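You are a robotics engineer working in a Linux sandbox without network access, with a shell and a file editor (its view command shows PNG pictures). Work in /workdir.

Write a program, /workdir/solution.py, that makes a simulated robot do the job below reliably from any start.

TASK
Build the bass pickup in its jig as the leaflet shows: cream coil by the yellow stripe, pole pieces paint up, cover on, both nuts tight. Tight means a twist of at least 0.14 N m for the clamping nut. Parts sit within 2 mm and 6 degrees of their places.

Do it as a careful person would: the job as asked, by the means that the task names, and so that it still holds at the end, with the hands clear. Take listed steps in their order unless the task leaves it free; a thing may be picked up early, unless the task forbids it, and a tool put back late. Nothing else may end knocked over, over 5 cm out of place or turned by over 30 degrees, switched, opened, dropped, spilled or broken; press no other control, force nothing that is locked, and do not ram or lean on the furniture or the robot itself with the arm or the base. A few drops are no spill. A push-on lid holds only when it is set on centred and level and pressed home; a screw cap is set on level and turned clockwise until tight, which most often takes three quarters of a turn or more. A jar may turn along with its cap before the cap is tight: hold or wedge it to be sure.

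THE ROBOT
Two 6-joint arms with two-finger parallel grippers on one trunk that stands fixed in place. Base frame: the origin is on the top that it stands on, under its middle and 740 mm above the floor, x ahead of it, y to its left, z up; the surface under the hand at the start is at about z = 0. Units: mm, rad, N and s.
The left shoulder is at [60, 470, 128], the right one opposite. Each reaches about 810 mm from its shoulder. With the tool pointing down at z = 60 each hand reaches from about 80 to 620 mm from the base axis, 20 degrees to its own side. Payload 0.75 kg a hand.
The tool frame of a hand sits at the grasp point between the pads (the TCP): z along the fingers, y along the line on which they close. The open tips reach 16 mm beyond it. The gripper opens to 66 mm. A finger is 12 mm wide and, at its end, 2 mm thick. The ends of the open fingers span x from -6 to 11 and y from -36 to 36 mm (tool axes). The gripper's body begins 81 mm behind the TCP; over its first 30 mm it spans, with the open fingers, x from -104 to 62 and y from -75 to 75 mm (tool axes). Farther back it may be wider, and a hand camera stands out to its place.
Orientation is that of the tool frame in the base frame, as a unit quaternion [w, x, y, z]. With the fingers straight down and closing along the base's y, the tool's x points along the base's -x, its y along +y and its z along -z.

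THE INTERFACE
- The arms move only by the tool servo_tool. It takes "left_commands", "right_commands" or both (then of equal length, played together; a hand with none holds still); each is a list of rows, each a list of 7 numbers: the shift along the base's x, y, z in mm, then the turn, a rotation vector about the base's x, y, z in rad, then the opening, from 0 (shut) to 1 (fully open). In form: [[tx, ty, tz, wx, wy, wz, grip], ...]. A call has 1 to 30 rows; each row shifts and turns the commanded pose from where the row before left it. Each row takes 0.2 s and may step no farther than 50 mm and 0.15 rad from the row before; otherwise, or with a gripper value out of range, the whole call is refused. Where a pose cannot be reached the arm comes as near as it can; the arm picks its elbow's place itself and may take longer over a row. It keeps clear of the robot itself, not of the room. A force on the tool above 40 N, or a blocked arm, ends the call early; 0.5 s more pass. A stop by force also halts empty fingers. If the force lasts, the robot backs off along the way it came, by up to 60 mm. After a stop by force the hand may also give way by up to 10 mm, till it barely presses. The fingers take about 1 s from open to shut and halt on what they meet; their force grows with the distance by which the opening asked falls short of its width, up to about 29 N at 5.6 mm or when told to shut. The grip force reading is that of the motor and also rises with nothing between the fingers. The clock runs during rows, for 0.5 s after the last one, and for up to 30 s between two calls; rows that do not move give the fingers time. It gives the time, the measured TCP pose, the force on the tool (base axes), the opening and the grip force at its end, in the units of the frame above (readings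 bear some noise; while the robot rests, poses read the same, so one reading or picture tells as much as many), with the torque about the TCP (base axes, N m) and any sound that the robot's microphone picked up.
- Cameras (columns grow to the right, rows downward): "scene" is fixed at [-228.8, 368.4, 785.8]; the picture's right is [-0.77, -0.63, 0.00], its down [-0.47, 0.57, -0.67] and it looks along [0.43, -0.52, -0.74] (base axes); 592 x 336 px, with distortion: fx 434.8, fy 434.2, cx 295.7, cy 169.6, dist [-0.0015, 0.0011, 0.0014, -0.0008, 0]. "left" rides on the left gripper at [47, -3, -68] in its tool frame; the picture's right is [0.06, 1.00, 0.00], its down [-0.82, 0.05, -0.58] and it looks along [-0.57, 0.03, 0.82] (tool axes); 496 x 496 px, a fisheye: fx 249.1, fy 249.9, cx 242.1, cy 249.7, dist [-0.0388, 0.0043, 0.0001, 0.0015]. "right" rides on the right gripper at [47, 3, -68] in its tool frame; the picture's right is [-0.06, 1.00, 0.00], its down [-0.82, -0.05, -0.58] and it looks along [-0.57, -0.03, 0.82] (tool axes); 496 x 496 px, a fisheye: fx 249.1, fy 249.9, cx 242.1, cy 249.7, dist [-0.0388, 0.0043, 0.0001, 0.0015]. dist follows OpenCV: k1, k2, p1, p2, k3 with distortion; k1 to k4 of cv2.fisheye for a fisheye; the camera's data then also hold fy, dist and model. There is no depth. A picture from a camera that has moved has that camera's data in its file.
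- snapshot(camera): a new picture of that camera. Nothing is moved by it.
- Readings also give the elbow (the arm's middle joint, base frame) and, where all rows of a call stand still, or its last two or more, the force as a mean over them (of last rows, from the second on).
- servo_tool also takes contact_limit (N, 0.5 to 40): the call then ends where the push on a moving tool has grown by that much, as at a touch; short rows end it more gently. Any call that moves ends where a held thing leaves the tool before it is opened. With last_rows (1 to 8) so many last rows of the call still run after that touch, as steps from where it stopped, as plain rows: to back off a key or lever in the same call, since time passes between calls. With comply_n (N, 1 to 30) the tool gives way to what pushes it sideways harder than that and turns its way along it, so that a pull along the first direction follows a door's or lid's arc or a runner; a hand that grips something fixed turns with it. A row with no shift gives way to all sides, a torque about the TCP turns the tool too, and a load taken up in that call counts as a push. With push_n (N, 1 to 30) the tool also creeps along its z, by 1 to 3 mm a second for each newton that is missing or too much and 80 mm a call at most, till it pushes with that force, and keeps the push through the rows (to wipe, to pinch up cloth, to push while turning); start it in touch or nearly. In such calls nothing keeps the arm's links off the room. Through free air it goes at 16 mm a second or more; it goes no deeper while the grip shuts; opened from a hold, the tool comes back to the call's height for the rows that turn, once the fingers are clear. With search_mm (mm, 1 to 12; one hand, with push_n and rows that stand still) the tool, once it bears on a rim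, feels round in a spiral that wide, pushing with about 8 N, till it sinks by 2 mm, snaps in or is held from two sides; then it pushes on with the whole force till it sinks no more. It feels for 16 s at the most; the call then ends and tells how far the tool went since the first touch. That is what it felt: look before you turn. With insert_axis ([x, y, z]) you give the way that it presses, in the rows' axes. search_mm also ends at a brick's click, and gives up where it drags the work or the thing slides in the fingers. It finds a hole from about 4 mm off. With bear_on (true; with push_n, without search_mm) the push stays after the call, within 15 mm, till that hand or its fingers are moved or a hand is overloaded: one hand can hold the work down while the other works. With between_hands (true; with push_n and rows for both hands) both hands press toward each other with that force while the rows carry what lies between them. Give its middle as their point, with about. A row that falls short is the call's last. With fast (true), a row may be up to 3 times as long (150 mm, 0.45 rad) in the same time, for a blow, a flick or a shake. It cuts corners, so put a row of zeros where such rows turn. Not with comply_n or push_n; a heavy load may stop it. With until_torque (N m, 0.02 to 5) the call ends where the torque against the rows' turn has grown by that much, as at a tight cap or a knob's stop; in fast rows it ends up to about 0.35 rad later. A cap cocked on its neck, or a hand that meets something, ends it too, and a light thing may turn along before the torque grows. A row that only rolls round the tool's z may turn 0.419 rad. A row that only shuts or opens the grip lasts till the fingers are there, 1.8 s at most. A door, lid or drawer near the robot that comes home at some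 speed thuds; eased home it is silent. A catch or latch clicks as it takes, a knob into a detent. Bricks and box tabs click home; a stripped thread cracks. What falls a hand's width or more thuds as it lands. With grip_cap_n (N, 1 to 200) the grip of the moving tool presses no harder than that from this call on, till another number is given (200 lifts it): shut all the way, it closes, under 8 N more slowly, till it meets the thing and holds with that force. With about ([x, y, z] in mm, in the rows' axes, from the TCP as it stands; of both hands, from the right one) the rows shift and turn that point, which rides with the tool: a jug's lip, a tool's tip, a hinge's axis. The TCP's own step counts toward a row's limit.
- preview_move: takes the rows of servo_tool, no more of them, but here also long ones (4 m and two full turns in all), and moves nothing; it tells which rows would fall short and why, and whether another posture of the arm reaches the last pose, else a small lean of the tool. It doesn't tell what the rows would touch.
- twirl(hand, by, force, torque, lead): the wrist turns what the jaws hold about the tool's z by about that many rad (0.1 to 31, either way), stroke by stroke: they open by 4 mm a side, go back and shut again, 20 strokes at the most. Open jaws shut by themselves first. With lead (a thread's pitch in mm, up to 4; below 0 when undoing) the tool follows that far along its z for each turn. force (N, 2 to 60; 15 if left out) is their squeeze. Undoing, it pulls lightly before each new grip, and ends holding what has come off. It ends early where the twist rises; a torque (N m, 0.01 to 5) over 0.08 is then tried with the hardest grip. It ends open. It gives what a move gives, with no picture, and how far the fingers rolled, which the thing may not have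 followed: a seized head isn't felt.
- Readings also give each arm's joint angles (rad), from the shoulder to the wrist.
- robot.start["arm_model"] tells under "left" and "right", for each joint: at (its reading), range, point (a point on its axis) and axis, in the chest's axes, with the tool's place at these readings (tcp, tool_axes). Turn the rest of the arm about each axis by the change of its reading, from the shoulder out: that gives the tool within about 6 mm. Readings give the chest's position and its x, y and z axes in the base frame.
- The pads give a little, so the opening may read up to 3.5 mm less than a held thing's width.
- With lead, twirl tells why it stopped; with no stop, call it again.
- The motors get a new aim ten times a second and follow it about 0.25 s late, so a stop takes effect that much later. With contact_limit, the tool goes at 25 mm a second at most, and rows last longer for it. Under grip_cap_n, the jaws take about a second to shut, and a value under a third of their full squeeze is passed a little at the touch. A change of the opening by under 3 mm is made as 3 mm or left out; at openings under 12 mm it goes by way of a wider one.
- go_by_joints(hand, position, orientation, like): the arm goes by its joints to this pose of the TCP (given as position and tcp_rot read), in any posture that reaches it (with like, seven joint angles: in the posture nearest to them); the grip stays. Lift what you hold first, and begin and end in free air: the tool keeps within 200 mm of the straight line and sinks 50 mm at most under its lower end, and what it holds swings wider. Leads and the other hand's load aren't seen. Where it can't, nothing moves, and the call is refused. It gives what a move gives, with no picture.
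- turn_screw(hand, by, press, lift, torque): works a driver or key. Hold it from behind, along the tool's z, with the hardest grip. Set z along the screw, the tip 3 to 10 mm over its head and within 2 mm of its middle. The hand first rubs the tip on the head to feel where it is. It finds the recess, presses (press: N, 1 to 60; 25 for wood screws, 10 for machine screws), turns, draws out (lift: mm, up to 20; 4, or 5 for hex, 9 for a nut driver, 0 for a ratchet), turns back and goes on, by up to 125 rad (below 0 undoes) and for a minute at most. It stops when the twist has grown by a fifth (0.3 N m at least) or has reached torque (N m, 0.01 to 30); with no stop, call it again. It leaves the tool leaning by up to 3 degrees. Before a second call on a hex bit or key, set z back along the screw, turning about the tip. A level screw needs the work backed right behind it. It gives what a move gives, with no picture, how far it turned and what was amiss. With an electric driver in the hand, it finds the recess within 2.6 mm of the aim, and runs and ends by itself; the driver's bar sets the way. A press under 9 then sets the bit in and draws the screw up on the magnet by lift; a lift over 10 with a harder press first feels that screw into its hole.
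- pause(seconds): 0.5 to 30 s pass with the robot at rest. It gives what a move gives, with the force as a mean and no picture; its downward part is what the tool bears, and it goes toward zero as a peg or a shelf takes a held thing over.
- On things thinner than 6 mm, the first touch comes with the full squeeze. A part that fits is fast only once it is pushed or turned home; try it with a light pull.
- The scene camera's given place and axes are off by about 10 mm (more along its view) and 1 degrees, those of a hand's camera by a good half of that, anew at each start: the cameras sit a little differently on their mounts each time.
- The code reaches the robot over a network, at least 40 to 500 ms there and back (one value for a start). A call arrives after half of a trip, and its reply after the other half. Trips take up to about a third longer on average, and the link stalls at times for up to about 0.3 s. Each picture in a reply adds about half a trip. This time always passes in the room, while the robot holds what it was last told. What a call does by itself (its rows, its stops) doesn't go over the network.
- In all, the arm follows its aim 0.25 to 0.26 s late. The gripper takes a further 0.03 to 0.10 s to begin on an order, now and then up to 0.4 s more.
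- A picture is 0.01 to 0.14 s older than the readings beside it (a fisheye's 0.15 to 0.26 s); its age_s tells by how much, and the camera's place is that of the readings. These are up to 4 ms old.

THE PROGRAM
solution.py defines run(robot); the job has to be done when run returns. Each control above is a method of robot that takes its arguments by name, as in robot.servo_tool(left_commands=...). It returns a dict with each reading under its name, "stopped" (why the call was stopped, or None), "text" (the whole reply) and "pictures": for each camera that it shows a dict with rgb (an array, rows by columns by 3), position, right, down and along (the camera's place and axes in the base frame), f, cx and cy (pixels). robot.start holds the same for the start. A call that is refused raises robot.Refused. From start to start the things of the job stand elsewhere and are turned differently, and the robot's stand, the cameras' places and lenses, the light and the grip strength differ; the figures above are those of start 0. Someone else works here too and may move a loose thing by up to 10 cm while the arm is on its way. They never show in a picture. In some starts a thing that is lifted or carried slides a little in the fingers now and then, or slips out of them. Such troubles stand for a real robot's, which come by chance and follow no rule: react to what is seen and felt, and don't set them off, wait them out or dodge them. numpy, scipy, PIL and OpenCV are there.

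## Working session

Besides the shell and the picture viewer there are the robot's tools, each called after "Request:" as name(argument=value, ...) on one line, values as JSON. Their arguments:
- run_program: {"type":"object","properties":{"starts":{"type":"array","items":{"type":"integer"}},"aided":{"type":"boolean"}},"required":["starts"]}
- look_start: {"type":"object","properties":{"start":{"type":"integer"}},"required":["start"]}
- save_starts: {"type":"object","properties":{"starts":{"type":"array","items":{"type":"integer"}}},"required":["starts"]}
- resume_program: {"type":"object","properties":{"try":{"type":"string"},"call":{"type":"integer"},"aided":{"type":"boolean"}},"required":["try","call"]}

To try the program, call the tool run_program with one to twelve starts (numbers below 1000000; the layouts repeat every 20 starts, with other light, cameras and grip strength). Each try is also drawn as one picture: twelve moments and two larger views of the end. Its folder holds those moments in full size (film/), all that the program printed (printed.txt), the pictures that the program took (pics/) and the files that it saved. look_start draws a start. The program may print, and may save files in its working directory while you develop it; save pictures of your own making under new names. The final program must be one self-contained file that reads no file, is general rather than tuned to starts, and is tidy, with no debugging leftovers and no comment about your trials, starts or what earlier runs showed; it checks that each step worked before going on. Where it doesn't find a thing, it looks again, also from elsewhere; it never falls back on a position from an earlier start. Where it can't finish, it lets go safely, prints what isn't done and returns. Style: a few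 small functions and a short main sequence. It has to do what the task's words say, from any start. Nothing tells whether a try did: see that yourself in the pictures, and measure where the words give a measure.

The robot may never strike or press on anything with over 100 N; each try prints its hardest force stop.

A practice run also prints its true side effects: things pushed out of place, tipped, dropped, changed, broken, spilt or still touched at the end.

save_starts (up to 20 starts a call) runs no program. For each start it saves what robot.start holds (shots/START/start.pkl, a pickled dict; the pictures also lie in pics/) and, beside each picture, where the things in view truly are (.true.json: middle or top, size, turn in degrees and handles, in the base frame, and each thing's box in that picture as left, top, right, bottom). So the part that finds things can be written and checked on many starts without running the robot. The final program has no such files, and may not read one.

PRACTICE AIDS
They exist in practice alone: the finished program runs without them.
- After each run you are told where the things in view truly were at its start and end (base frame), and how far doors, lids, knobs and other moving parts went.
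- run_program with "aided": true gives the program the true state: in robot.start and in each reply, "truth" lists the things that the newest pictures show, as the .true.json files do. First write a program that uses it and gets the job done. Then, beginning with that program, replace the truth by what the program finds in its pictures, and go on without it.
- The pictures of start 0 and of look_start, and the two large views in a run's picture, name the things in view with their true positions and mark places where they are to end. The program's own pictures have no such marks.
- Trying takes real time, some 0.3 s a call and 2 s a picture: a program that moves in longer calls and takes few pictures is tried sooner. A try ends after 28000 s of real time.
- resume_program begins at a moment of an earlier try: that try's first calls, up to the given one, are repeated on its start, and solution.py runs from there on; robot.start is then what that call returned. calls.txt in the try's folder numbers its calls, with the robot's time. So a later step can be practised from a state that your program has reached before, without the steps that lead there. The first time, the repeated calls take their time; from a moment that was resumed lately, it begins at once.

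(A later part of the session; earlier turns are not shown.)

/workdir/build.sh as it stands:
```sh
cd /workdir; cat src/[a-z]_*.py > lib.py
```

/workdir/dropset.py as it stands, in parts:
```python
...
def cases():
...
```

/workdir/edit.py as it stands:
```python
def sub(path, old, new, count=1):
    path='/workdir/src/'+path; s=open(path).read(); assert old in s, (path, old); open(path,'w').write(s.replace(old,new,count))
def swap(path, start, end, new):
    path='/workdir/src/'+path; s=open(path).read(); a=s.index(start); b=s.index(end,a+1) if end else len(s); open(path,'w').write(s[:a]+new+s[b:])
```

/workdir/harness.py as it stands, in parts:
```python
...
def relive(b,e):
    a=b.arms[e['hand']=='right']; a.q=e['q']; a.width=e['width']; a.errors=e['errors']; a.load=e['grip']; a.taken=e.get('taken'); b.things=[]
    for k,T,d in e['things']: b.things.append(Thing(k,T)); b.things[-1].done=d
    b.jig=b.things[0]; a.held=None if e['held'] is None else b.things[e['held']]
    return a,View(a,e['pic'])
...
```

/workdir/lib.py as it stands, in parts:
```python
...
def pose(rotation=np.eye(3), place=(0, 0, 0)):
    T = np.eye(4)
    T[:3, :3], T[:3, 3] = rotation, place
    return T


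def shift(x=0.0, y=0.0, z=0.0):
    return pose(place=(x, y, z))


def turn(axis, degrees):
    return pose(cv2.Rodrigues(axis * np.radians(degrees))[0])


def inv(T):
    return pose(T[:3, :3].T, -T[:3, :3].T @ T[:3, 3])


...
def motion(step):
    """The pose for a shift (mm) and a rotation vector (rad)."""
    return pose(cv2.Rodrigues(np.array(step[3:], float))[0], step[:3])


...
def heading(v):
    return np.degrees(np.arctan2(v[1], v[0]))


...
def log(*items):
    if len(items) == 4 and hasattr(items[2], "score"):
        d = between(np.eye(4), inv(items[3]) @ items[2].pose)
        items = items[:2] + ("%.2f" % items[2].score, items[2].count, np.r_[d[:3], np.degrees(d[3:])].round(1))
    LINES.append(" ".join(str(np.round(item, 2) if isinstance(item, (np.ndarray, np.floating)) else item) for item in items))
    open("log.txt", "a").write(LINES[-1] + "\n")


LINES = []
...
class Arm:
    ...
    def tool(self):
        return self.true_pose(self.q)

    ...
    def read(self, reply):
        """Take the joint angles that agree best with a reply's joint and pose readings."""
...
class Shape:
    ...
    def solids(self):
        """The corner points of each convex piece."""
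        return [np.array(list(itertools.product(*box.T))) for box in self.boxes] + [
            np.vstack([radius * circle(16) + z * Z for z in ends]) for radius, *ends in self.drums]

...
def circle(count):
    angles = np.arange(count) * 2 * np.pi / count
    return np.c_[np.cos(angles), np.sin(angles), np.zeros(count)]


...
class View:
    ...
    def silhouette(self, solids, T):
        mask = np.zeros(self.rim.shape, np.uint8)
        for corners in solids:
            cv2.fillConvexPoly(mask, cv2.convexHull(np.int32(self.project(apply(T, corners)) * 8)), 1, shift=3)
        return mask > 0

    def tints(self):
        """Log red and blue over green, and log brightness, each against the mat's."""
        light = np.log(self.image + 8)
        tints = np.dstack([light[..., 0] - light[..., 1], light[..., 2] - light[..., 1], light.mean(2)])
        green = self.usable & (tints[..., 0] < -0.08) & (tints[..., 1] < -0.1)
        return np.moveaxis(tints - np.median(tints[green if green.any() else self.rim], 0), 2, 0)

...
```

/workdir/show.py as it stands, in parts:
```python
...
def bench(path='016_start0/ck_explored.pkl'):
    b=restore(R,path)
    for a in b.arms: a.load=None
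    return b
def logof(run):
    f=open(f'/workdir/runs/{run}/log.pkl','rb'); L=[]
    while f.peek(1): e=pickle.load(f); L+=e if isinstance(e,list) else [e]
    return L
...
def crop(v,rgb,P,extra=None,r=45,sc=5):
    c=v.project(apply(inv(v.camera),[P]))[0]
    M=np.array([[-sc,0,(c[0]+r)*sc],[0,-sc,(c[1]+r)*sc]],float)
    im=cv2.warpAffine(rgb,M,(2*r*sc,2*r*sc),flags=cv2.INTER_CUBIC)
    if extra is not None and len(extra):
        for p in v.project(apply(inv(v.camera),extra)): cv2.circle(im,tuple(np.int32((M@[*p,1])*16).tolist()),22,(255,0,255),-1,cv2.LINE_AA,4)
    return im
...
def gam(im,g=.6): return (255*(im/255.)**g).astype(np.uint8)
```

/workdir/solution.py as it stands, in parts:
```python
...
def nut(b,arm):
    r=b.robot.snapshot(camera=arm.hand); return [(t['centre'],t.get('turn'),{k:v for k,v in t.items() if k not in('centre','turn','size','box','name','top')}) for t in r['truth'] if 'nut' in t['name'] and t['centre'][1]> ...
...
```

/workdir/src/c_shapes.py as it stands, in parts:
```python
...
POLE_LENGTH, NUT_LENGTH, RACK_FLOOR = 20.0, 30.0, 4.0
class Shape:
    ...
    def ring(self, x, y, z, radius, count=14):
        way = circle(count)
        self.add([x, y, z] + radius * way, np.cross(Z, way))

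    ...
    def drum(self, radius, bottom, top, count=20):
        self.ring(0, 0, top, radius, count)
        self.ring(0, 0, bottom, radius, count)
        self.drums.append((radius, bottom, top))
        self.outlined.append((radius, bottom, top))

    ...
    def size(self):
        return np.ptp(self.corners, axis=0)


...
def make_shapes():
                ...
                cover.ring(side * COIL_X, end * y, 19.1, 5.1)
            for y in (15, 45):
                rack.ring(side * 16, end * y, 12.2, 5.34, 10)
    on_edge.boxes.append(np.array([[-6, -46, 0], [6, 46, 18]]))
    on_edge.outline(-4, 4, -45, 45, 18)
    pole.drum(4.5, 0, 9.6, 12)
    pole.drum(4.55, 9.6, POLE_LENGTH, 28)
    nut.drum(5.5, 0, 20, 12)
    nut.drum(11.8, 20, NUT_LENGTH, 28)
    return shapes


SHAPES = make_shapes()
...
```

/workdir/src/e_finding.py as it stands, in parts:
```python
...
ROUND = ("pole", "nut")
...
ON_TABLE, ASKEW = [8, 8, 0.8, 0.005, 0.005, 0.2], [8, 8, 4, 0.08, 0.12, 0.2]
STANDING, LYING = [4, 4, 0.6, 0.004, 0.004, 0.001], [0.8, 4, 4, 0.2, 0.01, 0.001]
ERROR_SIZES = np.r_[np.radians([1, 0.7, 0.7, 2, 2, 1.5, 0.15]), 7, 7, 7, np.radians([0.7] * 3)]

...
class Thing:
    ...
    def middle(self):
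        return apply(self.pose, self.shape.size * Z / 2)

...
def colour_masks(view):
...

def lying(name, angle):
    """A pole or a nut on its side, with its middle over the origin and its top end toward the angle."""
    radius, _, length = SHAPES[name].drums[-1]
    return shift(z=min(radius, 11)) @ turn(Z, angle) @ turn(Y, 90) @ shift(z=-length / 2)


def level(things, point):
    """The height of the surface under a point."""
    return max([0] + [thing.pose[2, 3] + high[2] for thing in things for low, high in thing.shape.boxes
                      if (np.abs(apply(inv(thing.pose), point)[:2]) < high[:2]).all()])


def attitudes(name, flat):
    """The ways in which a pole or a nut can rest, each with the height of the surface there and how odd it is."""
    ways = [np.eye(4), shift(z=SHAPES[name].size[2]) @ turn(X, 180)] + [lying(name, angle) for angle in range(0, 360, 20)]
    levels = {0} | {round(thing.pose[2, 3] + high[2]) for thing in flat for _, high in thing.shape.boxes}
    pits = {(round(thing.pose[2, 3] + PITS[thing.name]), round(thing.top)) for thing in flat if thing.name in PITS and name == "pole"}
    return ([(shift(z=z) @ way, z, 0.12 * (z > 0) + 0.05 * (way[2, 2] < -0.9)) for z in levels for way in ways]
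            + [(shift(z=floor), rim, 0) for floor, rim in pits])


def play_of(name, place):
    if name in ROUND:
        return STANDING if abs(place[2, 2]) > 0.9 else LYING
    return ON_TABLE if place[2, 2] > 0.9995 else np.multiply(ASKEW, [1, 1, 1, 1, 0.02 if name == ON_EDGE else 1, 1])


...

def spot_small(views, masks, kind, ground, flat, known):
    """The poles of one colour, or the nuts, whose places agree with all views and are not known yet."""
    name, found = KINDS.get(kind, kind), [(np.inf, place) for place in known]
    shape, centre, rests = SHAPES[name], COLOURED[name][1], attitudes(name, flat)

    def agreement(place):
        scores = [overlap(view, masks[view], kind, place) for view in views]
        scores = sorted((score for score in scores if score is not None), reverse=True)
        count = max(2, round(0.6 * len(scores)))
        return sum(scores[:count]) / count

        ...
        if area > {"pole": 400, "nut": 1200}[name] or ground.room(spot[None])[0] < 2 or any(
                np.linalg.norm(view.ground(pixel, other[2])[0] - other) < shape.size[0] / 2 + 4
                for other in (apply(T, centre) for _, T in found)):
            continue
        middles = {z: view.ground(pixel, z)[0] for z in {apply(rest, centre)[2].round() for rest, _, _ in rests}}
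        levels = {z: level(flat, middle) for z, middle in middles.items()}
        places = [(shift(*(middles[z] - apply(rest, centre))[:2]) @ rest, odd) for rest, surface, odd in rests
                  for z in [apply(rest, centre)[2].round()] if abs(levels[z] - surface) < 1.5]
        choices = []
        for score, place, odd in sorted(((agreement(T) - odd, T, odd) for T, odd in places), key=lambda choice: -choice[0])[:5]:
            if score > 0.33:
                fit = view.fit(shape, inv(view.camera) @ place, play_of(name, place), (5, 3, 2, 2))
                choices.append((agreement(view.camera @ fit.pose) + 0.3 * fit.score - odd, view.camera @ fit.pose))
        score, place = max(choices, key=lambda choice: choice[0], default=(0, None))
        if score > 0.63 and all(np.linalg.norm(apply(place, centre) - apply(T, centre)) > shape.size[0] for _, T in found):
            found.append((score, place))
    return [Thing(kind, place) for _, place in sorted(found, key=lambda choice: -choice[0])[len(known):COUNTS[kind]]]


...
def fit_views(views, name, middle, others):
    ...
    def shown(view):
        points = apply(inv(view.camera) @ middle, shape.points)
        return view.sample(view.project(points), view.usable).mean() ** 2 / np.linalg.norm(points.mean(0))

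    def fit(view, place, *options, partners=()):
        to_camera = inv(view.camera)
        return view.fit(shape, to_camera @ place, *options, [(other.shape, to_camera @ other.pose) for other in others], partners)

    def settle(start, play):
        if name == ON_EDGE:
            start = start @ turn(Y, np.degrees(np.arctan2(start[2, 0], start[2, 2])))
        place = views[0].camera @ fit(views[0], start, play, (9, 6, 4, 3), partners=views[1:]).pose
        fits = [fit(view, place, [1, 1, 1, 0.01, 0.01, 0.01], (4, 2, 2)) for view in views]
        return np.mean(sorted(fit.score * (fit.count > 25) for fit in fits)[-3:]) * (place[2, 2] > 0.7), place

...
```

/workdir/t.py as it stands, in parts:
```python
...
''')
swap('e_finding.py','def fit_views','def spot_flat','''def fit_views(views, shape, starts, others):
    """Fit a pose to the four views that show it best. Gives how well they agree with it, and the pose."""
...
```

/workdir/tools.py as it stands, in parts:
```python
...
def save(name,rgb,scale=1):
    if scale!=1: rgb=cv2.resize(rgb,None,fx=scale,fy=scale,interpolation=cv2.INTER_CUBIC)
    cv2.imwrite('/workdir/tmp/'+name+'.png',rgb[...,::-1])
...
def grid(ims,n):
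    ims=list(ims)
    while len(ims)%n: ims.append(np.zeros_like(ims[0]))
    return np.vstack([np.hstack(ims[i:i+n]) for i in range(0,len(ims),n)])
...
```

View /workdir/tmp/s.png

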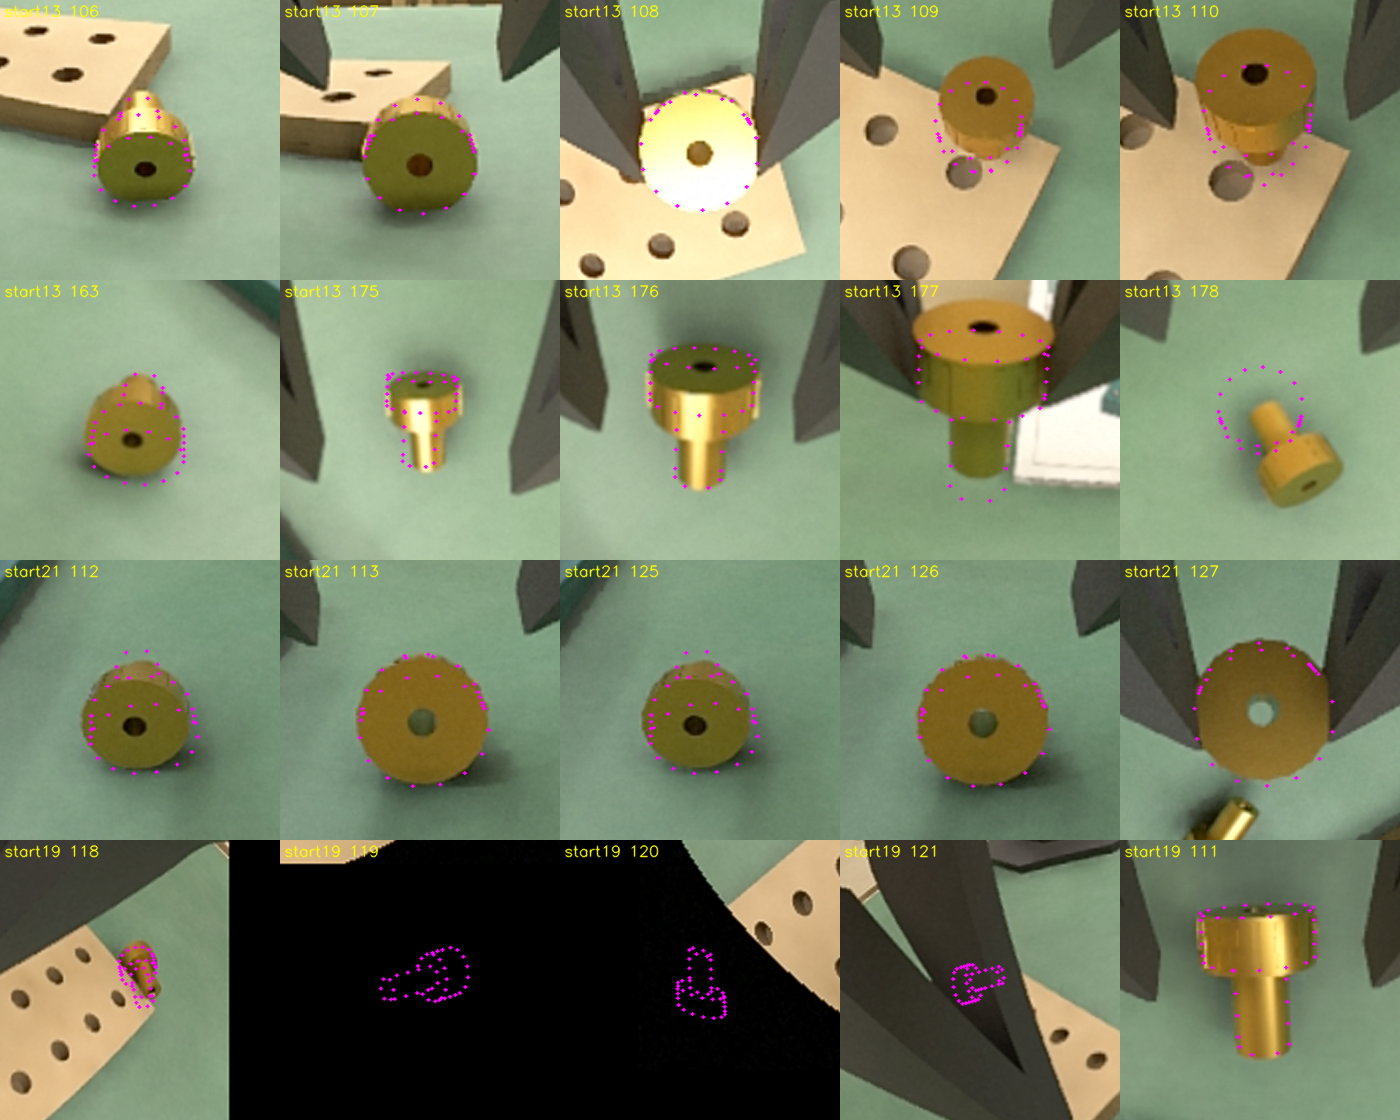

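```bash
cd /workdir && python - <<'EOF'
from edit import *
sub('c_shapes.py','''    nut.drum(11.8, 20, NUT_LENGTH, 28)
''','''    nut.drum(11.8, 20, NUT_LENGTH, 28)
    for z in (0, NUT_LENGTH):
        nut.ring(0, 0, z, 2.65, 12)
''')
swap('e_finding.py','def lying(','def level(','''def lying(name, angle, rise=0):
    """A pole or a nut on its side, with its middle over the origin and its top end toward the angle, raised by so many degrees."""
    radius, _, length = SHAPES[name].drums[-1]
    return shift(z=min(radius, 10.8) - rise / 12) @ turn(Z, angle) @ turn(Y, 90 - rise) @ shift(z=-length / 2)


''')
sub('e_finding.py','''    ways = [np.eye(4), shift(z=SHAPES[name].size[2]) @ turn(X, 180)] + [lying(name, angle) for angle in range(0, 360, 20)]
''','''    ways = [np.eye(4), shift(z=SHAPES[name].size[2]) @ turn(X, 180)]
    ways += [lying(name, angle, rise) for angle in range(0, 360, 20) for rise in {"pole": [0], "nut": [0, 15.5]}[name]]
''')
swap('e_finding.py','        choices = []\n        for score, place, odd','        score, place = max(choices','''        ranked, choices = sorted(((agreement(T) - odd, T, odd) for T, odd in places), key=lambda choice: -choice[0]), []
        close = [other for other in views if np.linalg.norm(other.camera[:3, 3] - spot) < 200 and other is not view][:3]
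        for score, place, odd in [choice for choice in ranked[:6] if choice[0] > 0.33]:
            for play, doubt in [(play_of(name, place), odd)] + [(TUMBLED, odd / 2 + 0.06)] * (len(close) > 1):
                fitted = view.camera @ view.fit(shape, inv(view.camera) @ place, play, (6, 4, 3, 2), partners=close).pose
                sharp = np.mean([seer.fit(shape, inv(seer.camera) @ fitted, NUDGED, (3, 2)).score for seer in [view] + close])
                choices.append((agreement(fitted) + 0.3 * sharp - doubt, rolled_level(fitted)))
                log("   round", kind, score, doubt, agreement(fitted), sharp, fitted)
''')
sub('e_finding.py','''STANDING, LYING = [4, 4, 0.6, 0.004, 0.004, 0.001], [0.8, 4, 4, 0.2, 0.01, 0.001]
''','''STANDING, LYING = [4, 4, 0.6, 0.004, 0.004, 0.001], [0.4, 4, 4, 0.2, 0.005, 0.001]
TUMBLED, NUDGED = [4, 4, 4, 0.3, 0.3, 0.001], [1, 1, 1, 0.01, 0.01, 0.01]
''')
sub('e_finding.py','fit(view, place, [1, 1, 1, 0.01, 0.01, 0.01], (4, 2, 2))','fit(view, place, NUDGED, (4, 2, 2))')
sub('e_finding.py','''def level(things''','''def rolled_level(place):
    """A round thing's pose, rolled about its axis till its y is level and its x points down."""
    return place @ turn(Z, heading(-place[2, :2]))


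def level(things''')
EOF
sh build.sh; cat > nut_test.py <<'EOF'
from dropset import *
import time
lib.log=lambda *a: LINES.append(a)
def groups():
    for run,kind,b,views,es,point,t in cases():
        if kind=='nut': yield run,b,views,es,[t for e in es for t in e['truth'] or [] if 'nut' in t['name']]
    for run,idx in [('049_start10',[82,89,95,114,122]),('049_start13',[102,120,140,152,159,171]),('049_start21',[95,108,121,136]),('049_start19',[92,99,106])]:
        L=logof(run); b=bench(run+'/ck_explored.pkl')
        for i in idx:
            es=L[i:i+4]; yield f'{run}_{i}',b,[relive(b,e)[1] for e in es],es,[]
ims=[]
for run,b,views,es,tr in groups():
    masks={v:colour_masks(v) for v in views}; LINES.clear(); t0=time.time()
    flat=[t for t in b.things if t.name not in ROUND]; f=spot_small(views,masks,'nut',b.ground,flat,[])
    off=np.array([b.jig.pose[0,3]-round((b.jig.pose[0,3]-13)/50)*50-13,b.jig.pose[1,3]-round(b.jig.pose[1,3]/50)*50,0]); s=''
    for th in f:
        if np.linalg.norm(th.middle-np.mean([v.tool[:3,3] for v in views],0))>190: continue
        l=min(LINES,key=lambda l:np.abs(l[6][:3,2:]-th.pose[:3,2:]).sum())
        s+=f" | {th.middle.round().astype(int).tolist()} tilt {np.degrees(np.arccos(th.pose[2,2])):.0f} d{l[3]:.2f} iou {l[4]:.2f} e {l[5]:.2f}"
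        if tr: t=min(tr,key=lambda t:np.linalg.norm(t['centre']-th.middle)); s+=f" TRUE {t['tilt']} {(th.middle-off-t['centre']).round().astype(int).tolist()}"
        if run[9:] in sys.argv[1:]: ims+=[crop(v,gam(e['pic']['rgb'],.8),th.middle,shown(v,th.shape,th.pose)[::2],r=40,sc=3) for v,e in zip(views,es)]
    print(run[9:],s,f'{time.time()-t0:.1f}s')
if ims: save('s',grid(ims,8))
EOF
python nut_test.py 19_92 19_99 10_114 13_171 21_108
```

```text
0  | [399, -273, 15] tilt 0 d0.00 iou 0.94 e 0.86 TRUE 0 [1, 3, 0] 0.6s
12  | [455, -201, 11] tilt 90 d0.00 iou 0.77 e 0.66 TRUE 90 [0, -2, 0] | [339, -244, 10] tilt 75 d0.00 iou 0.68 e 0.40 TRUE 74 [-4, -6, 0] 0.4s
13  | [177, -197, 15] tilt 0 d0.00 iou 0.83 e 0.66 TRUE 180 [1, 1, -12] 0.3s
15  | [292, -211, 11] tilt 90 d0.00 iou 0.92 e 0.76 TRUE 90 [2, 1, 0] | [186, -225, 16] tilt 180 d0.05 iou 0.84 e 0.68 TRUE 180 [2, 2, 1] 0.7s
17  | [292, -286, 9] tilt 75 d0.00 iou 0.57 e 0.44 TRUE 90 [-4, 15, -2] 0.3s
3  | [292, -274, 11] tilt 90 d0.00 iou 0.91 e 0.61 TRUE 90 [-1, -1, 0] | [212, -289, 9] tilt 75 d0.00 iou 0.87 e 0.68 TRUE 74 [-1, 0, -1] 0.9s
4  | [368, -290, 15] tilt 180 d0.05 iou 0.95 e 0.80 TRUE 180 [-3, 1, 0] 0.6s
6  0.9s
7  | [233, -82, 9] tilt 75 d0.00 iou 0.91 e 0.75 TRUE 74 [1, 0, -1] | [302, -68, 39] tilt 75 d0.12 iou 0.71 e 0.34 TRUE 74 [70, 14, 29] 1.0s
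8  | [409, -318, 11] tilt 90 d0.00 iou 0.79 e 0.67 TRUE 90 [-2, 2, 0] 0.5s
9  | [305, -312, 16] tilt 0 d0.00 iou 0.94 e 0.93 TRUE 0 [0, 2, 1] 0.6s
10_82  | [270, -224, 11] tilt 90 d0.00 iou 0.91 e 0.66 | [258, -293, 12] tilt 82 d0.06 iou 0.89 e 0.77 1.1s
10_89  | [259, -307, 9] tilt 75 d0.00 iou 0.59 e 0.31 1.0s
10_95  | [259, -284, 10] tilt 75 d0.00 iou 0.89 e 0.79 | [250, -319, 11] tilt 90 d0.00 iou 0.88 e 0.77 0.7s
10_114  | [260, -284, 10] tilt 74 d0.00 iou 0.89 e 0.75 1.2s
10_122  | [249, -288, 10] tilt 74 d0.00 iou 0.87 e 0.77 0.4s
13_102  | [225, -153, 11] tilt 90 d0.00 iou 0.92 e 0.69 | [374, -171, 11] tilt 90 d0.00 iou 0.59 e 0.34 1.0s
13_120  | [158, -145, 10] tilt 75 d0.00 iou 0.84 e 0.75 1.8s
13_140  | [372, -240, 12] tilt 90 d0.00 iou 0.87 e 0.66 1.5s
13_152  | [158, -145, 10] tilt 75 d0.00 iou 0.81 e 0.70 | [207, -59, 47] tilt 0 d0.12 iou 0.77 e 0.59 1.5s
13_159  | [330, 38, 10] tilt 74 d0.00 iou 0.91 e 0.75 0.9s
13_171  | [330, 38, 10] tilt 74 d0.00 iou 0.90 e 0.72 0.9s
21_95  | [389, -69, 11] tilt 90 d0.00 iou 0.91 e 0.73 0.7s
21_108  | [375, -78, 9] tilt 75 d0.00 iou 0.93 e 0.72 | [320, -237, 11] tilt 90 d0.00 iou 0.46 e 0.60 0.8s
21_121  | [375, -78, 9] tilt 75 d0.00 iou 0.93 e 0.74 | [320, -237, 11] tilt 90 d0.00 iou 0.46 e 0.60 0.8s
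21_136  | [376, -284, 9] tilt 75 d0.00 iou 0.94 e 0.70 | [319, -237, 11] tilt 90 d0.00 iou 0.87 e 0.65 1.4s
19_92  | [272, -310, 11] tilt 90 d0.00 iou 0.66 e 0.40 0.4s
19_99  | [406, -106, 11] tilt 90 d0.00 iou 0.92 e 0.71 1.1s
19_106  | [211, -80, 12] tilt 90 d0.00 iou 0.90 e 0.61 1.6s
```

View /workdir/tmp/s.png

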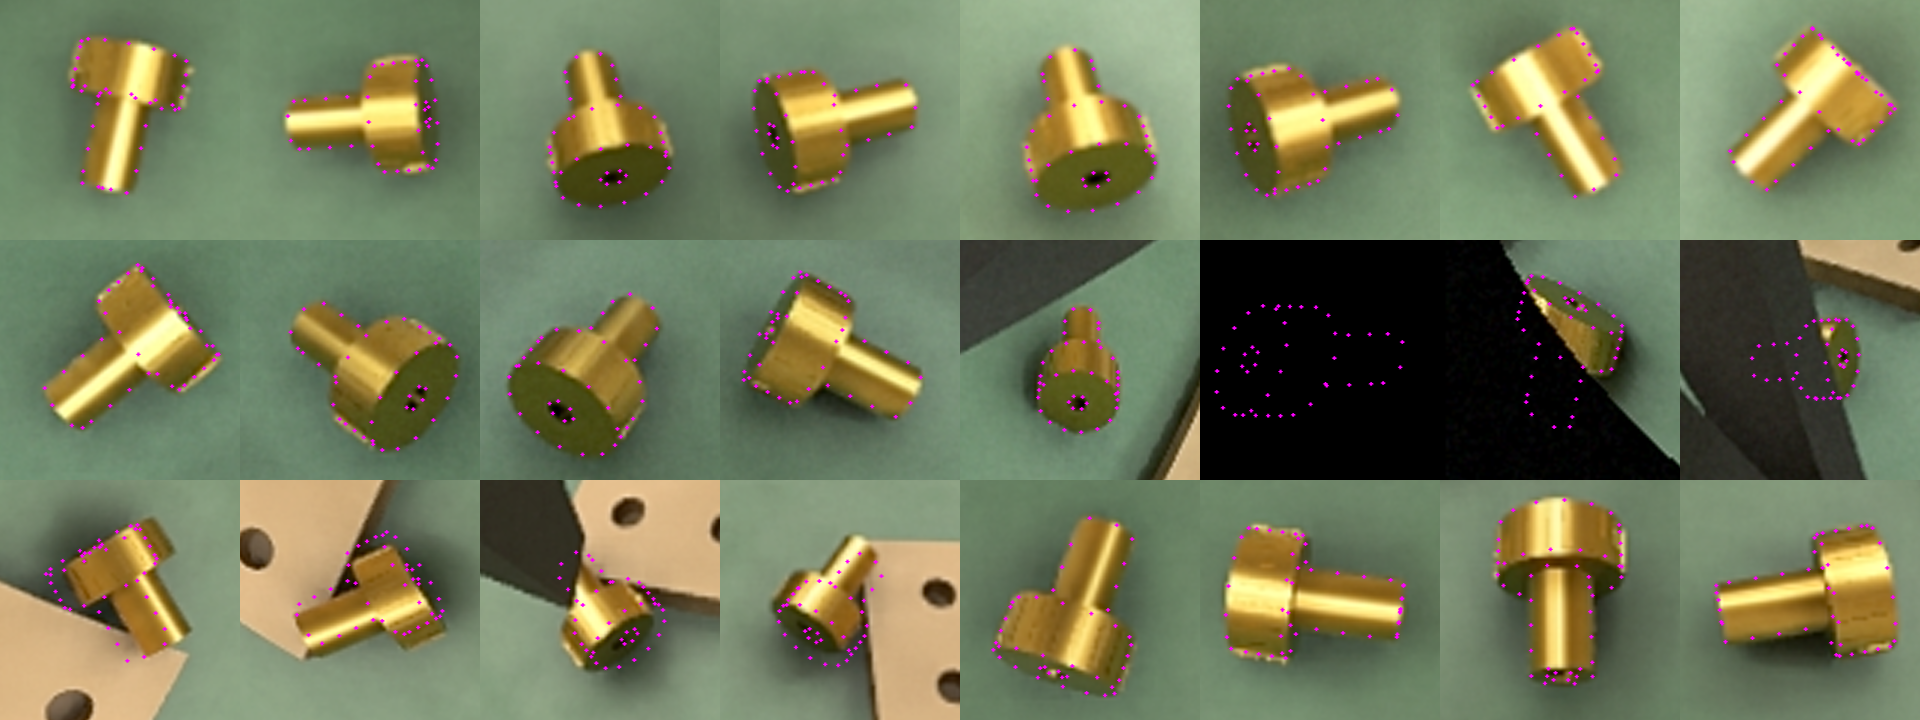

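```bash
cd /workdir && python - <<'EOF'
from edit import *
swap('e_finding.py','        for score, place, odd in [choice for choice in ranked[:6]','        score, place = max(choices','''        starts = [(place, play_of(name, place), odd) for score, place, odd in ranked[:5] if score > 0.33]
        if len(close) > 1 and starts and ranked[0][0] < 0.75:
            starts += [(tumble(place, shift(*centre), agreement), TUMBLED, 0.1) for place, _, _ in starts[:2]]
        for place, play, odd in starts:
            fitted = view.camera @ view.fit(shape, inv(view.camera) @ place, play, (5, 3, 3, 2), partners=close).pose
            sharp = np.mean([seer.fit(shape, inv(seer.camera) @ fitted, NUDGED, (3, 2)).score for seer in [view] + close])
            choices.append((agreement(fitted) + 0.3 * sharp - odd, rolled_level(fitted)))
            log("   round", kind, odd, odd, agreement(fitted), sharp, fitted)
''')
sub('e_finding.py','''def spot_small(''','''def tumble(place, pivot, merit):
    """The pose near this one with the greatest merit. Found by random descent."""
    random, best = np.random.default_rng(0), (merit(place), place)
    for size in np.geomspace(1, 0.15, 200):
        place = best[1] @ pivot @ motion(size * random.normal(size=6) * [3, 3, 3, 0.4, 0.4, 0]) @ inv(pivot)
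        best = max(best, (merit(place), place), key=lambda choice: choice[0])
    return best[1]


def spot_small(''')
EOF
sh build.sh; python nut_test.py 19_92 10_89 13 17 12 7 | cut -c1-200
```

```text
0  | [399, -273, 15] tilt 0 d0.00 iou 0.94 e 0.87 TRUE 0 [1, 3, 0] 0.7s
12  | [455, -201, 11] tilt 90 d0.00 iou 0.77 e 0.64 TRUE 90 [0, -2, 0] | [339, -244, 10] tilt 74 d0.00 iou 0.67 e 0.41 TRUE 74 [-4, -6, 0] 0.4s
13  | [177, -197, 15] tilt 0 d0.00 iou 0.83 e 0.89 TRUE 180 [1, 1, -12] 0.3s
15  | [292, -211, 11] tilt 90 d0.00 iou 0.92 e 0.78 TRUE 90 [2, 1, 0] | [184, -223, 0] tilt 15 d0.10 iou 0.87 e 0.74 TRUE 180 [0, 4, -15] 1.4s
17  | [292, -286, 9] tilt 75 d0.00 iou 0.57 e 0.46 TRUE 90 [-4, 15, -2] 0.3s
3  | [292, -274, 11] tilt 90 d0.00 iou 0.91 e 0.59 TRUE 90 [-1, -1, 0] | [212, -289, 9] tilt 75 d0.00 iou 0.87 e 0.68 TRUE 74 [-1, 0, -1] 0.6s
4  | [368, -290, 15] tilt 180 d0.05 iou 0.95 e 0.80 TRUE 180 [-3, 1, 0] 0.4s
6  | [265, -109, 52] tilt 4 d0.10 iou 0.88 e 0.77 TRUE 0 [2, 1, -1] 1.0s
7  | [233, -82, 9] tilt 75 d0.00 iou 0.91 e 0.76 TRUE 74 [1, 0, -1] | [302, -68, 39] tilt 75 d0.12 iou 0.71 e 0.32 TRUE 74 [70, 14, 29] 0.8s
8  | [409, -319, 11] tilt 90 d0.00 iou 0.77 e 0.71 TRUE 90 [-2, 2, 0] 0.4s
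9  | [305, -312, 16] tilt 0 d0.00 iou 0.94 e 0.93 TRUE 0 [0, 2, 1] 0.4s
10_82  | [270, -224, 11] tilt 90 d0.00 iou 0.91 e 0.68 | [258, -293, 10] tilt 74 d0.00 iou 0.86 e 0.63 0.8s
10_89  | [258, -291, 11] tilt 74 d0.10 iou 0.84 e 0.72 2.3s
10_95  | [259, -284, 10] tilt 75 d0.00 iou 0.89 e 0.80 | [250, -319, 11] tilt 90 d0.00 iou 0.87 e 0.76 0.6s
10_114  | [260, -284, 10] tilt 74 d0.00 iou 0.89 e 0.74 1.0s
10_122  | [249, -288, 10] tilt 74 d0.00 iou 0.87 e 0.77 0.4s
13_102  | [225, -153, 11] tilt 90 d0.00 iou 0.93 e 0.71 | [373, -169, 10] tilt 75 d0.00 iou 0.62 e 0.41 1.0s
13_120  | [158, -145, 10] tilt 75 d0.00 iou 0.84 e 0.75 1.7s
13_140  | [372, -240, 12] tilt 90 d0.00 iou 0.87 e 0.65 1.6s
13_152  | [158, -145, 10] tilt 75 d0.00 iou 0.81 e 0.70 | [207, -59, 47] tilt 0 d0.12 iou 0.77 e 0.59 1.6s
13_159  | [330, 38, 10] tilt 74 d0.00 iou 0.91 e 0.75 0.7s
13_171  | [330, 38, 10] tilt 74 d0.00 iou 0.90 e 0.72 0.7s
21_95  | [389, -69, 11] tilt 90 d0.00 iou 0.91 e 0.73 0.7s
21_108  | [375, -78, 9] tilt 75 d0.00 iou 0.93 e 0.71 | [320, -237, 11] tilt 90 d0.00 iou 0.46 e 0.60 1.0s
21_121  | [375, -78, 9] tilt 75 d0.00 iou 0.93 e 0.73 | [320, -237, 11] tilt 90 d0.00 iou 0.46 e 0.60 0.7s
21_136  | [376, -284, 9] tilt 75 d0.00 iou 0.94 e 0.70 | [319, -237, 11] tilt 90 d0.00 iou 0.87 e 0.65 1.4s
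19_92  | [272, -310, 11] tilt 90 d0.00 iou 0.66 e 0.41 0.5s
19_99  | [406, -106, 11] tilt 90 d0.00 iou 0.92 e 0.72 | [328, -54, 19] tilt 43 d0.10 iou 0.65 e 0.31 1.4s
19_106  | [211, -80, 11] tilt 90 d0.00 iou 0.89 e 0.58 | [298, -58, 18] tilt 32 d0.10 iou 0.73 e 0.33 1.5s
```

View /workdir/tmp/s.png

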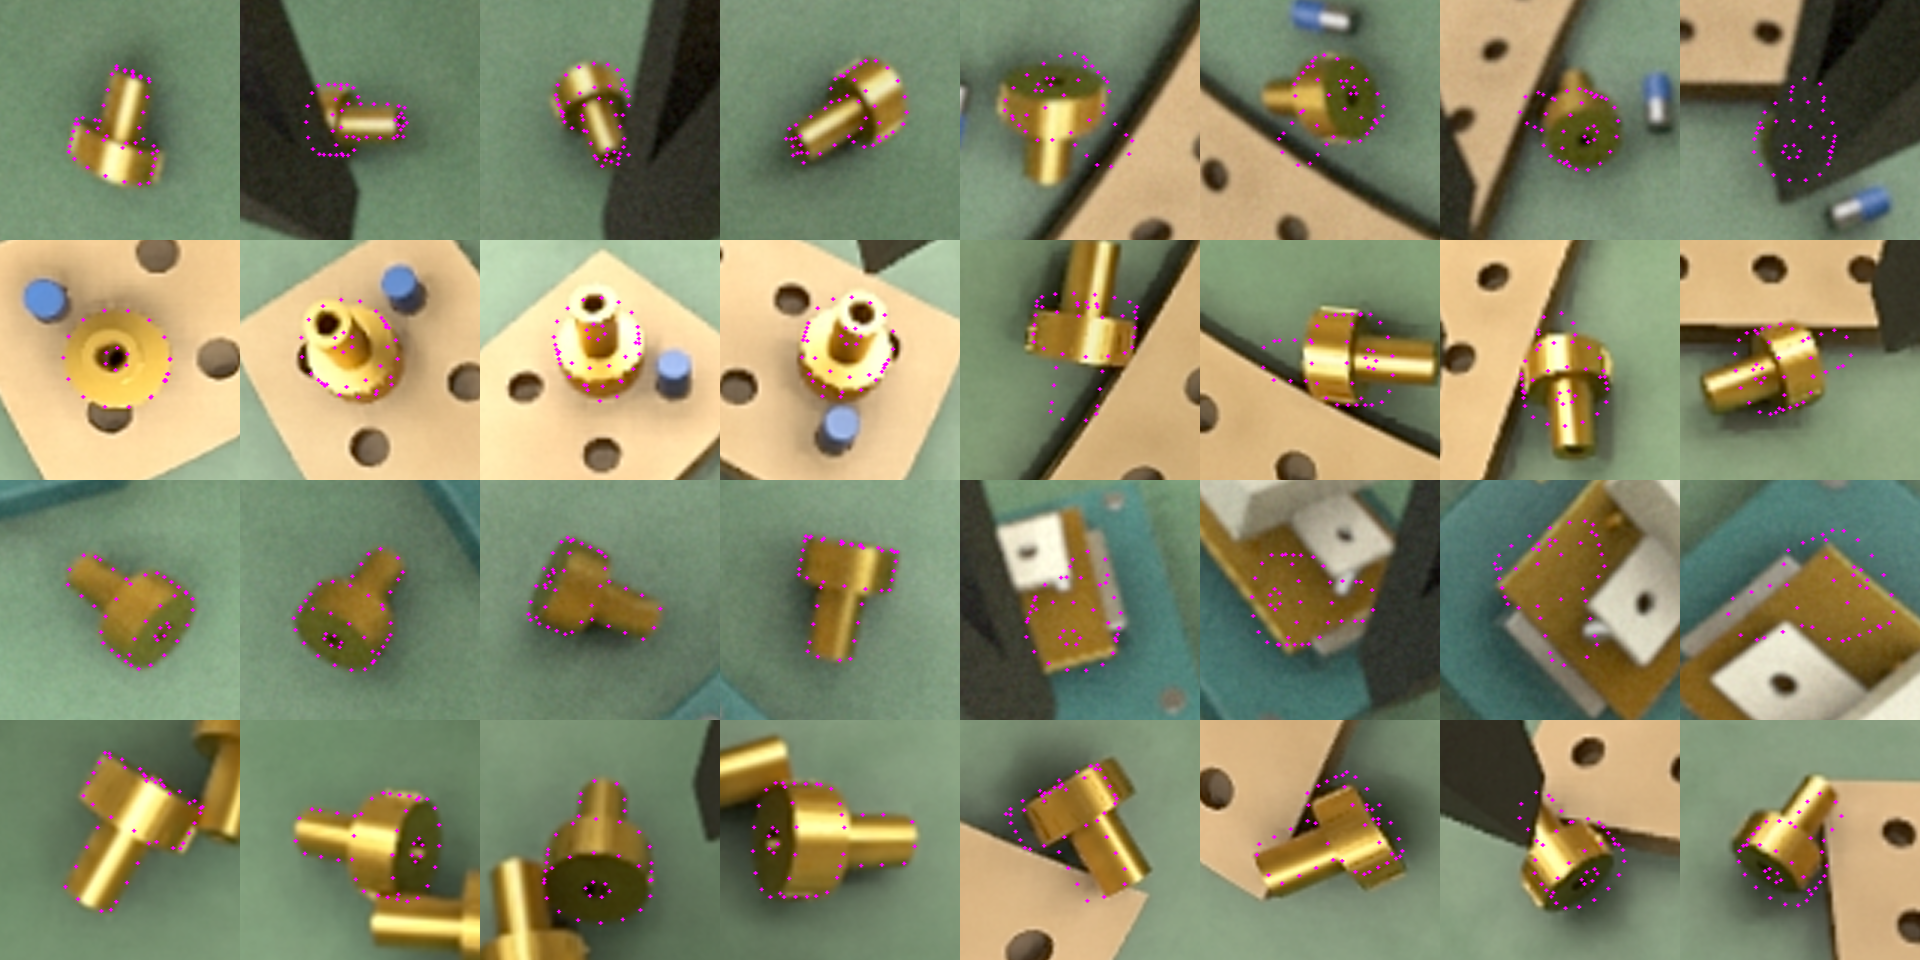

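```bash
cd /workdir && cat > t.py <<'EOF'
src=open('nut_test.py').read().split('ims=[]')[0]; exec(src)
ims=[]
for run,b,views,es,tr in groups():
    P={'12':(343,-238,10),'17':(296,-301,11),'13':(176,-198,27),'19_92':(272,-310,13),'10_89':(258,-300,11),'4':(368,-290,15)}.get(run[9:])
    if P is None: continue
    for v,e in list(zip(views,es))[:4]:
        m=colour_masks(v)['nut']; im=gam(e['pic']['rgb'],.8); im2=im.copy(); im2[m]=im2[m]*[1,0,1]
        ims+=[crop(v,im,P,None,r=45,sc=2),crop(v,im2,P,None,r=45,sc=2)]
    print(run,[round(np.linalg.norm(v.camera[:3,3]-P)) for v in views],[(t.kind,t.middle.round().tolist()) for t in b.things if t.kind=='rack'])
save('s',grid(ims,8))
EOF
python t.py
```

```text
050_start12 [199, 220, 244, 235] [('rack', [289.0, -237.0, 6.0])]
050_start13 [175, 194, 211, 200] []
050_start17 [185, 191, 210, 211] [('rack', [246.0, -280.0, 6.0])]
050_start4 [178, 189, 195, 187] [('rack', [286.0, -237.0, 6.0])]
049_start10_89 [161, 173, 170, 157] [('rack', [144.0, -286.0, 6.0])]
049_start19_92 [181, 182, 209, 216] [('rack', [286.0, -236.0, 6.0])]
```

View /workdir/tmp/s.png

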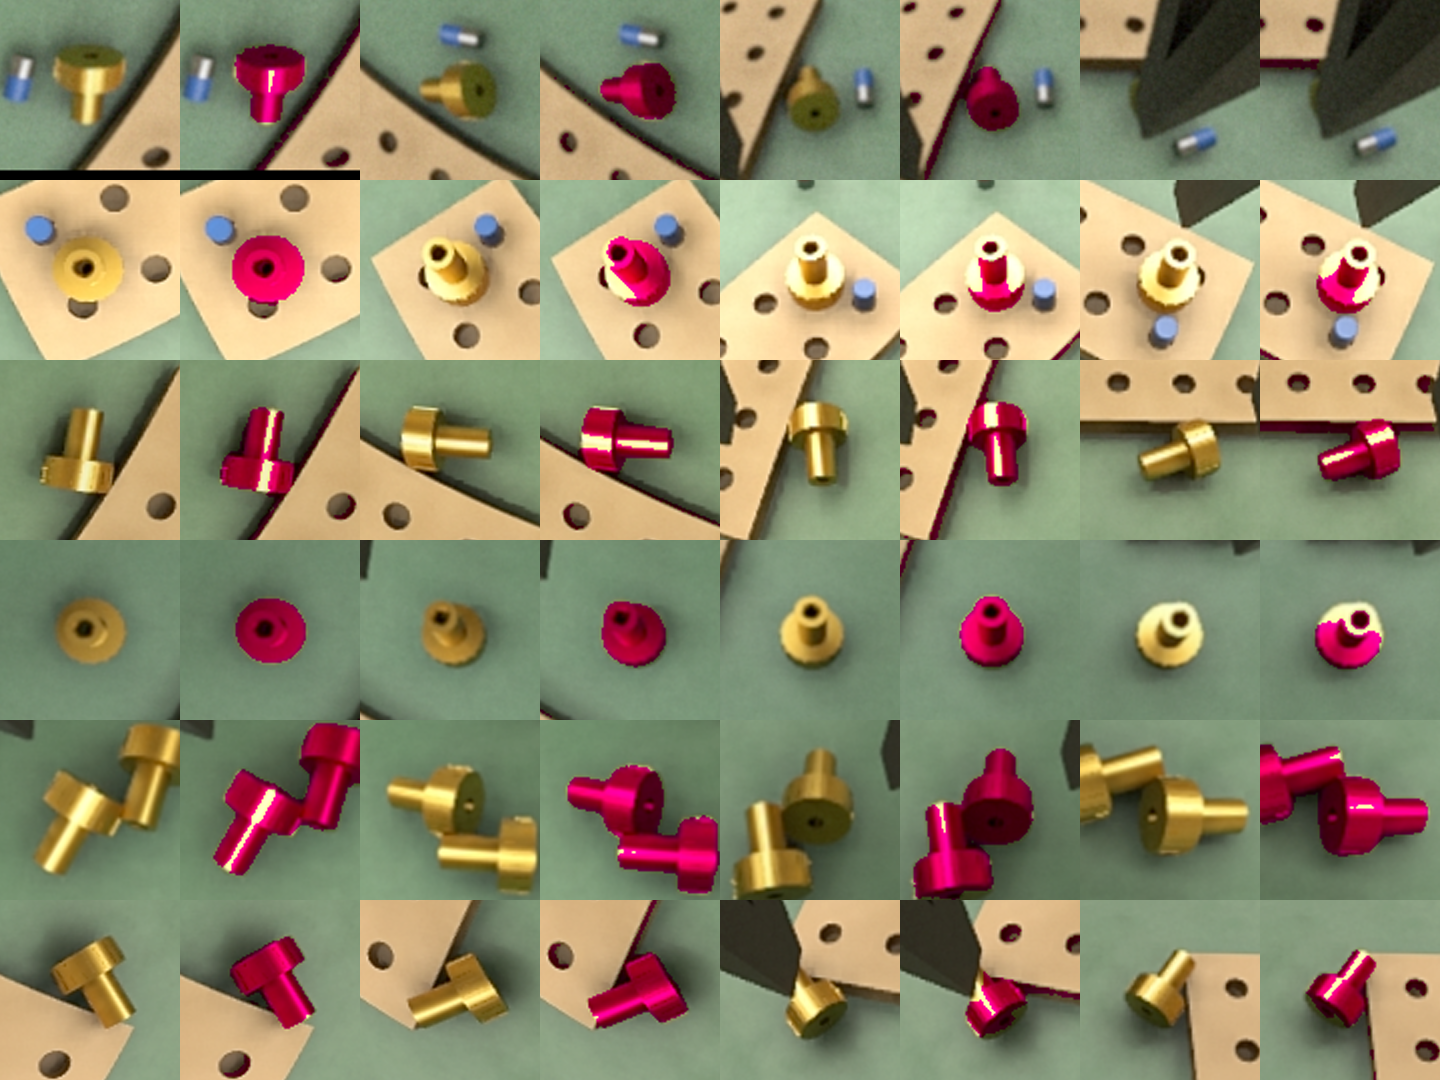

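```bash
cd /workdir && cat > t.py <<'EOF'
src=open('nut_test.py').read().split('ims=[]')[0]; exec(src)
for run,b,views,es,tr in groups():
    masks={v:colour_masks(v) for v in views}; rack=[t for t in b.things if t.kind=='rack']
    if not rack: continue
    A=[];B=[]
    for v in views:
        t=v.tints(); sil=cv2.dilate(np.uint8(v.silhouette(rack[0].shape.solids(),inv(v.camera)@rack[0].pose)),np.ones((5,5)))>0
        near=v.silhouette([np.vstack([120*circle(12),120*circle(12)+Z])],inv(v.camera)@shift(*v.tool[:2,3]))
        m=masks[v]['nut']; m2=cv2.morphologyEx(np.uint8(m&near&~sil),cv2.MORPH_OPEN,np.ones((5,5)))>0
        A.append(t[:,m&sil]); B.append(t[:,m2])
    A=np.hstack(A);B=np.hstack(B)
    if A.size and B.size: print(run[9:],'rack',A.shape[1],np.percentile(A[1],[5,50]).round(2),np.percentile(A[2],[50,90]).round(2),'nut',np.percentile(B[1],[50,90,97]).round(2),np.percentile(B[2],[2,10,50]).round(2))
EOF
python t.py
```

```text
0 rack 2987 [-0.47 -0.3 ] [-0.9  -0.63] nut [-0.65 -0.32 -0.25] [-1.2  -0.51 -0.33]
12 rack 1566 [-0.51 -0.31] [-1.07 -0.68] nut [-0.75 -0.35 -0.26] [-1.24 -0.92 -0.58]
17 rack 2906 [-0.87 -0.39] [-0.98 -0.35] nut [-0.75 -0.34 -0.25] [-1.52 -1.1  -0.42]
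3 rack 3075 [-0.49 -0.32] [-0.91 -0.55] nut [-0.63 -0.33 -0.26] [-1.07 -0.8  -0.29]
4 rack 1520 [-0.49 -0.3 ] [-0.92 -0.6 ] nut [-0.66 -0.34 -0.26] [-1.51 -0.86 -0.17]
6 rack 788 [-0.47 -0.26] [-0.6  -0.32] nut [-0.53 -0.28 -0.24] [-0.84 -0.55  0.06]
7 rack 841 [-0.36 -0.25] [-0.7  -0.49] nut [-0.82 -0.42 -0.28] [-1.05 -0.82 -0.55]
8 rack 1435 [-0.51 -0.29] [-0.92 -0.61] nut [-0.62 -0.28 -0.24] [-0.9  -0.63 -0.33]
9 rack 2062 [-0.44 -0.32] [-0.86 -0.57] nut [-0.67 -0.39 -0.28] [-1.27 -0.5  -0.31]
10_82 rack 3175 [-0.55 -0.31] [-0.84 -0.52] nut [-0.76 -0.35 -0.26] [-1.07 -0.91 -0.34]
10_89 rack 3464 [-0.54 -0.33] [-0.84 -0.56] nut [-0.74 -0.35 -0.26] [-1.32 -1.1  -0.32]
10_95 rack 2233 [-0.53 -0.33] [-0.87 -0.53] nut [-0.65 -0.31 -0.25] [-1.02 -0.8  -0.29]
10_114 rack 4369 [-0.55 -0.33] [-0.85 -0.52] nut [-0.61 -0.32 -0.25] [-1.09 -0.83 -0.23]
10_122 rack 2087 [-0.52 -0.32] [-0.82 -0.52] nut [-0.66 -0.31 -0.24] [-0.91 -0.73 -0.3 ]
13_140 rack 4313 [-0.5  -0.34] [-0.89 -0.68] nut [-0.74 -0.36 -0.27] [-1.11 -0.8  -0.37]
13_152 rack 2508 [-0.54 -0.27] [-0.65 -0.02] nut [-0.72 -0.35 -0.26] [-0.99 -0.83 -0.43]
13_159 rack 280 [-0.73 -0.36] [-0.35  0.18] nut [-0.68 -0.32 -0.25] [-1.36 -0.95 -0.33]
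13_171 rack 331 [-0.79 -0.39] [-0.3  0.2] nut [-0.66 -0.31 -0.25] [-1.38 -0.96 -0.31]
21_95 rack 438 [-0.52 -0.34] [-0.91 -0.33] nut [-0.63 -0.33 -0.25] [-1.72 -0.93 -0.31]
21_108 rack 975 [-0.47 -0.32] [-0.84 -0.27] nut [-0.63 -0.32 -0.25] [-1.65 -0.95 -0.29]
21_121 rack 828 [-0.51 -0.32] [-0.87 -0.26] nut [-0.64 -0.33 -0.25] [-1.61 -0.92 -0.3 ]
21_136 rack 7087 [-0.52 -0.36] [-0.92 -0.66] nut [-0.7  -0.31 -0.25] [-1.32 -0.96 -0.33]
19_92 rack 3098 [-0.97 -0.37] [-0.79 -0.3 ] nut [-0.74 -0.36 -0.29] [-1.4 -1.  -0.4]
19_99 rack 3694 [-0.55 -0.33] [-0.82 -0.4 ] nut [-0.64 -0.32 -0.25] [-1.46 -0.71 -0.24]
19_106 rack 2471 [-0.46 -0.27] [-0.76 -0.47] nut [-0.86 -0.43 -0.31] [-1.2  -0.83 -0.53]
```

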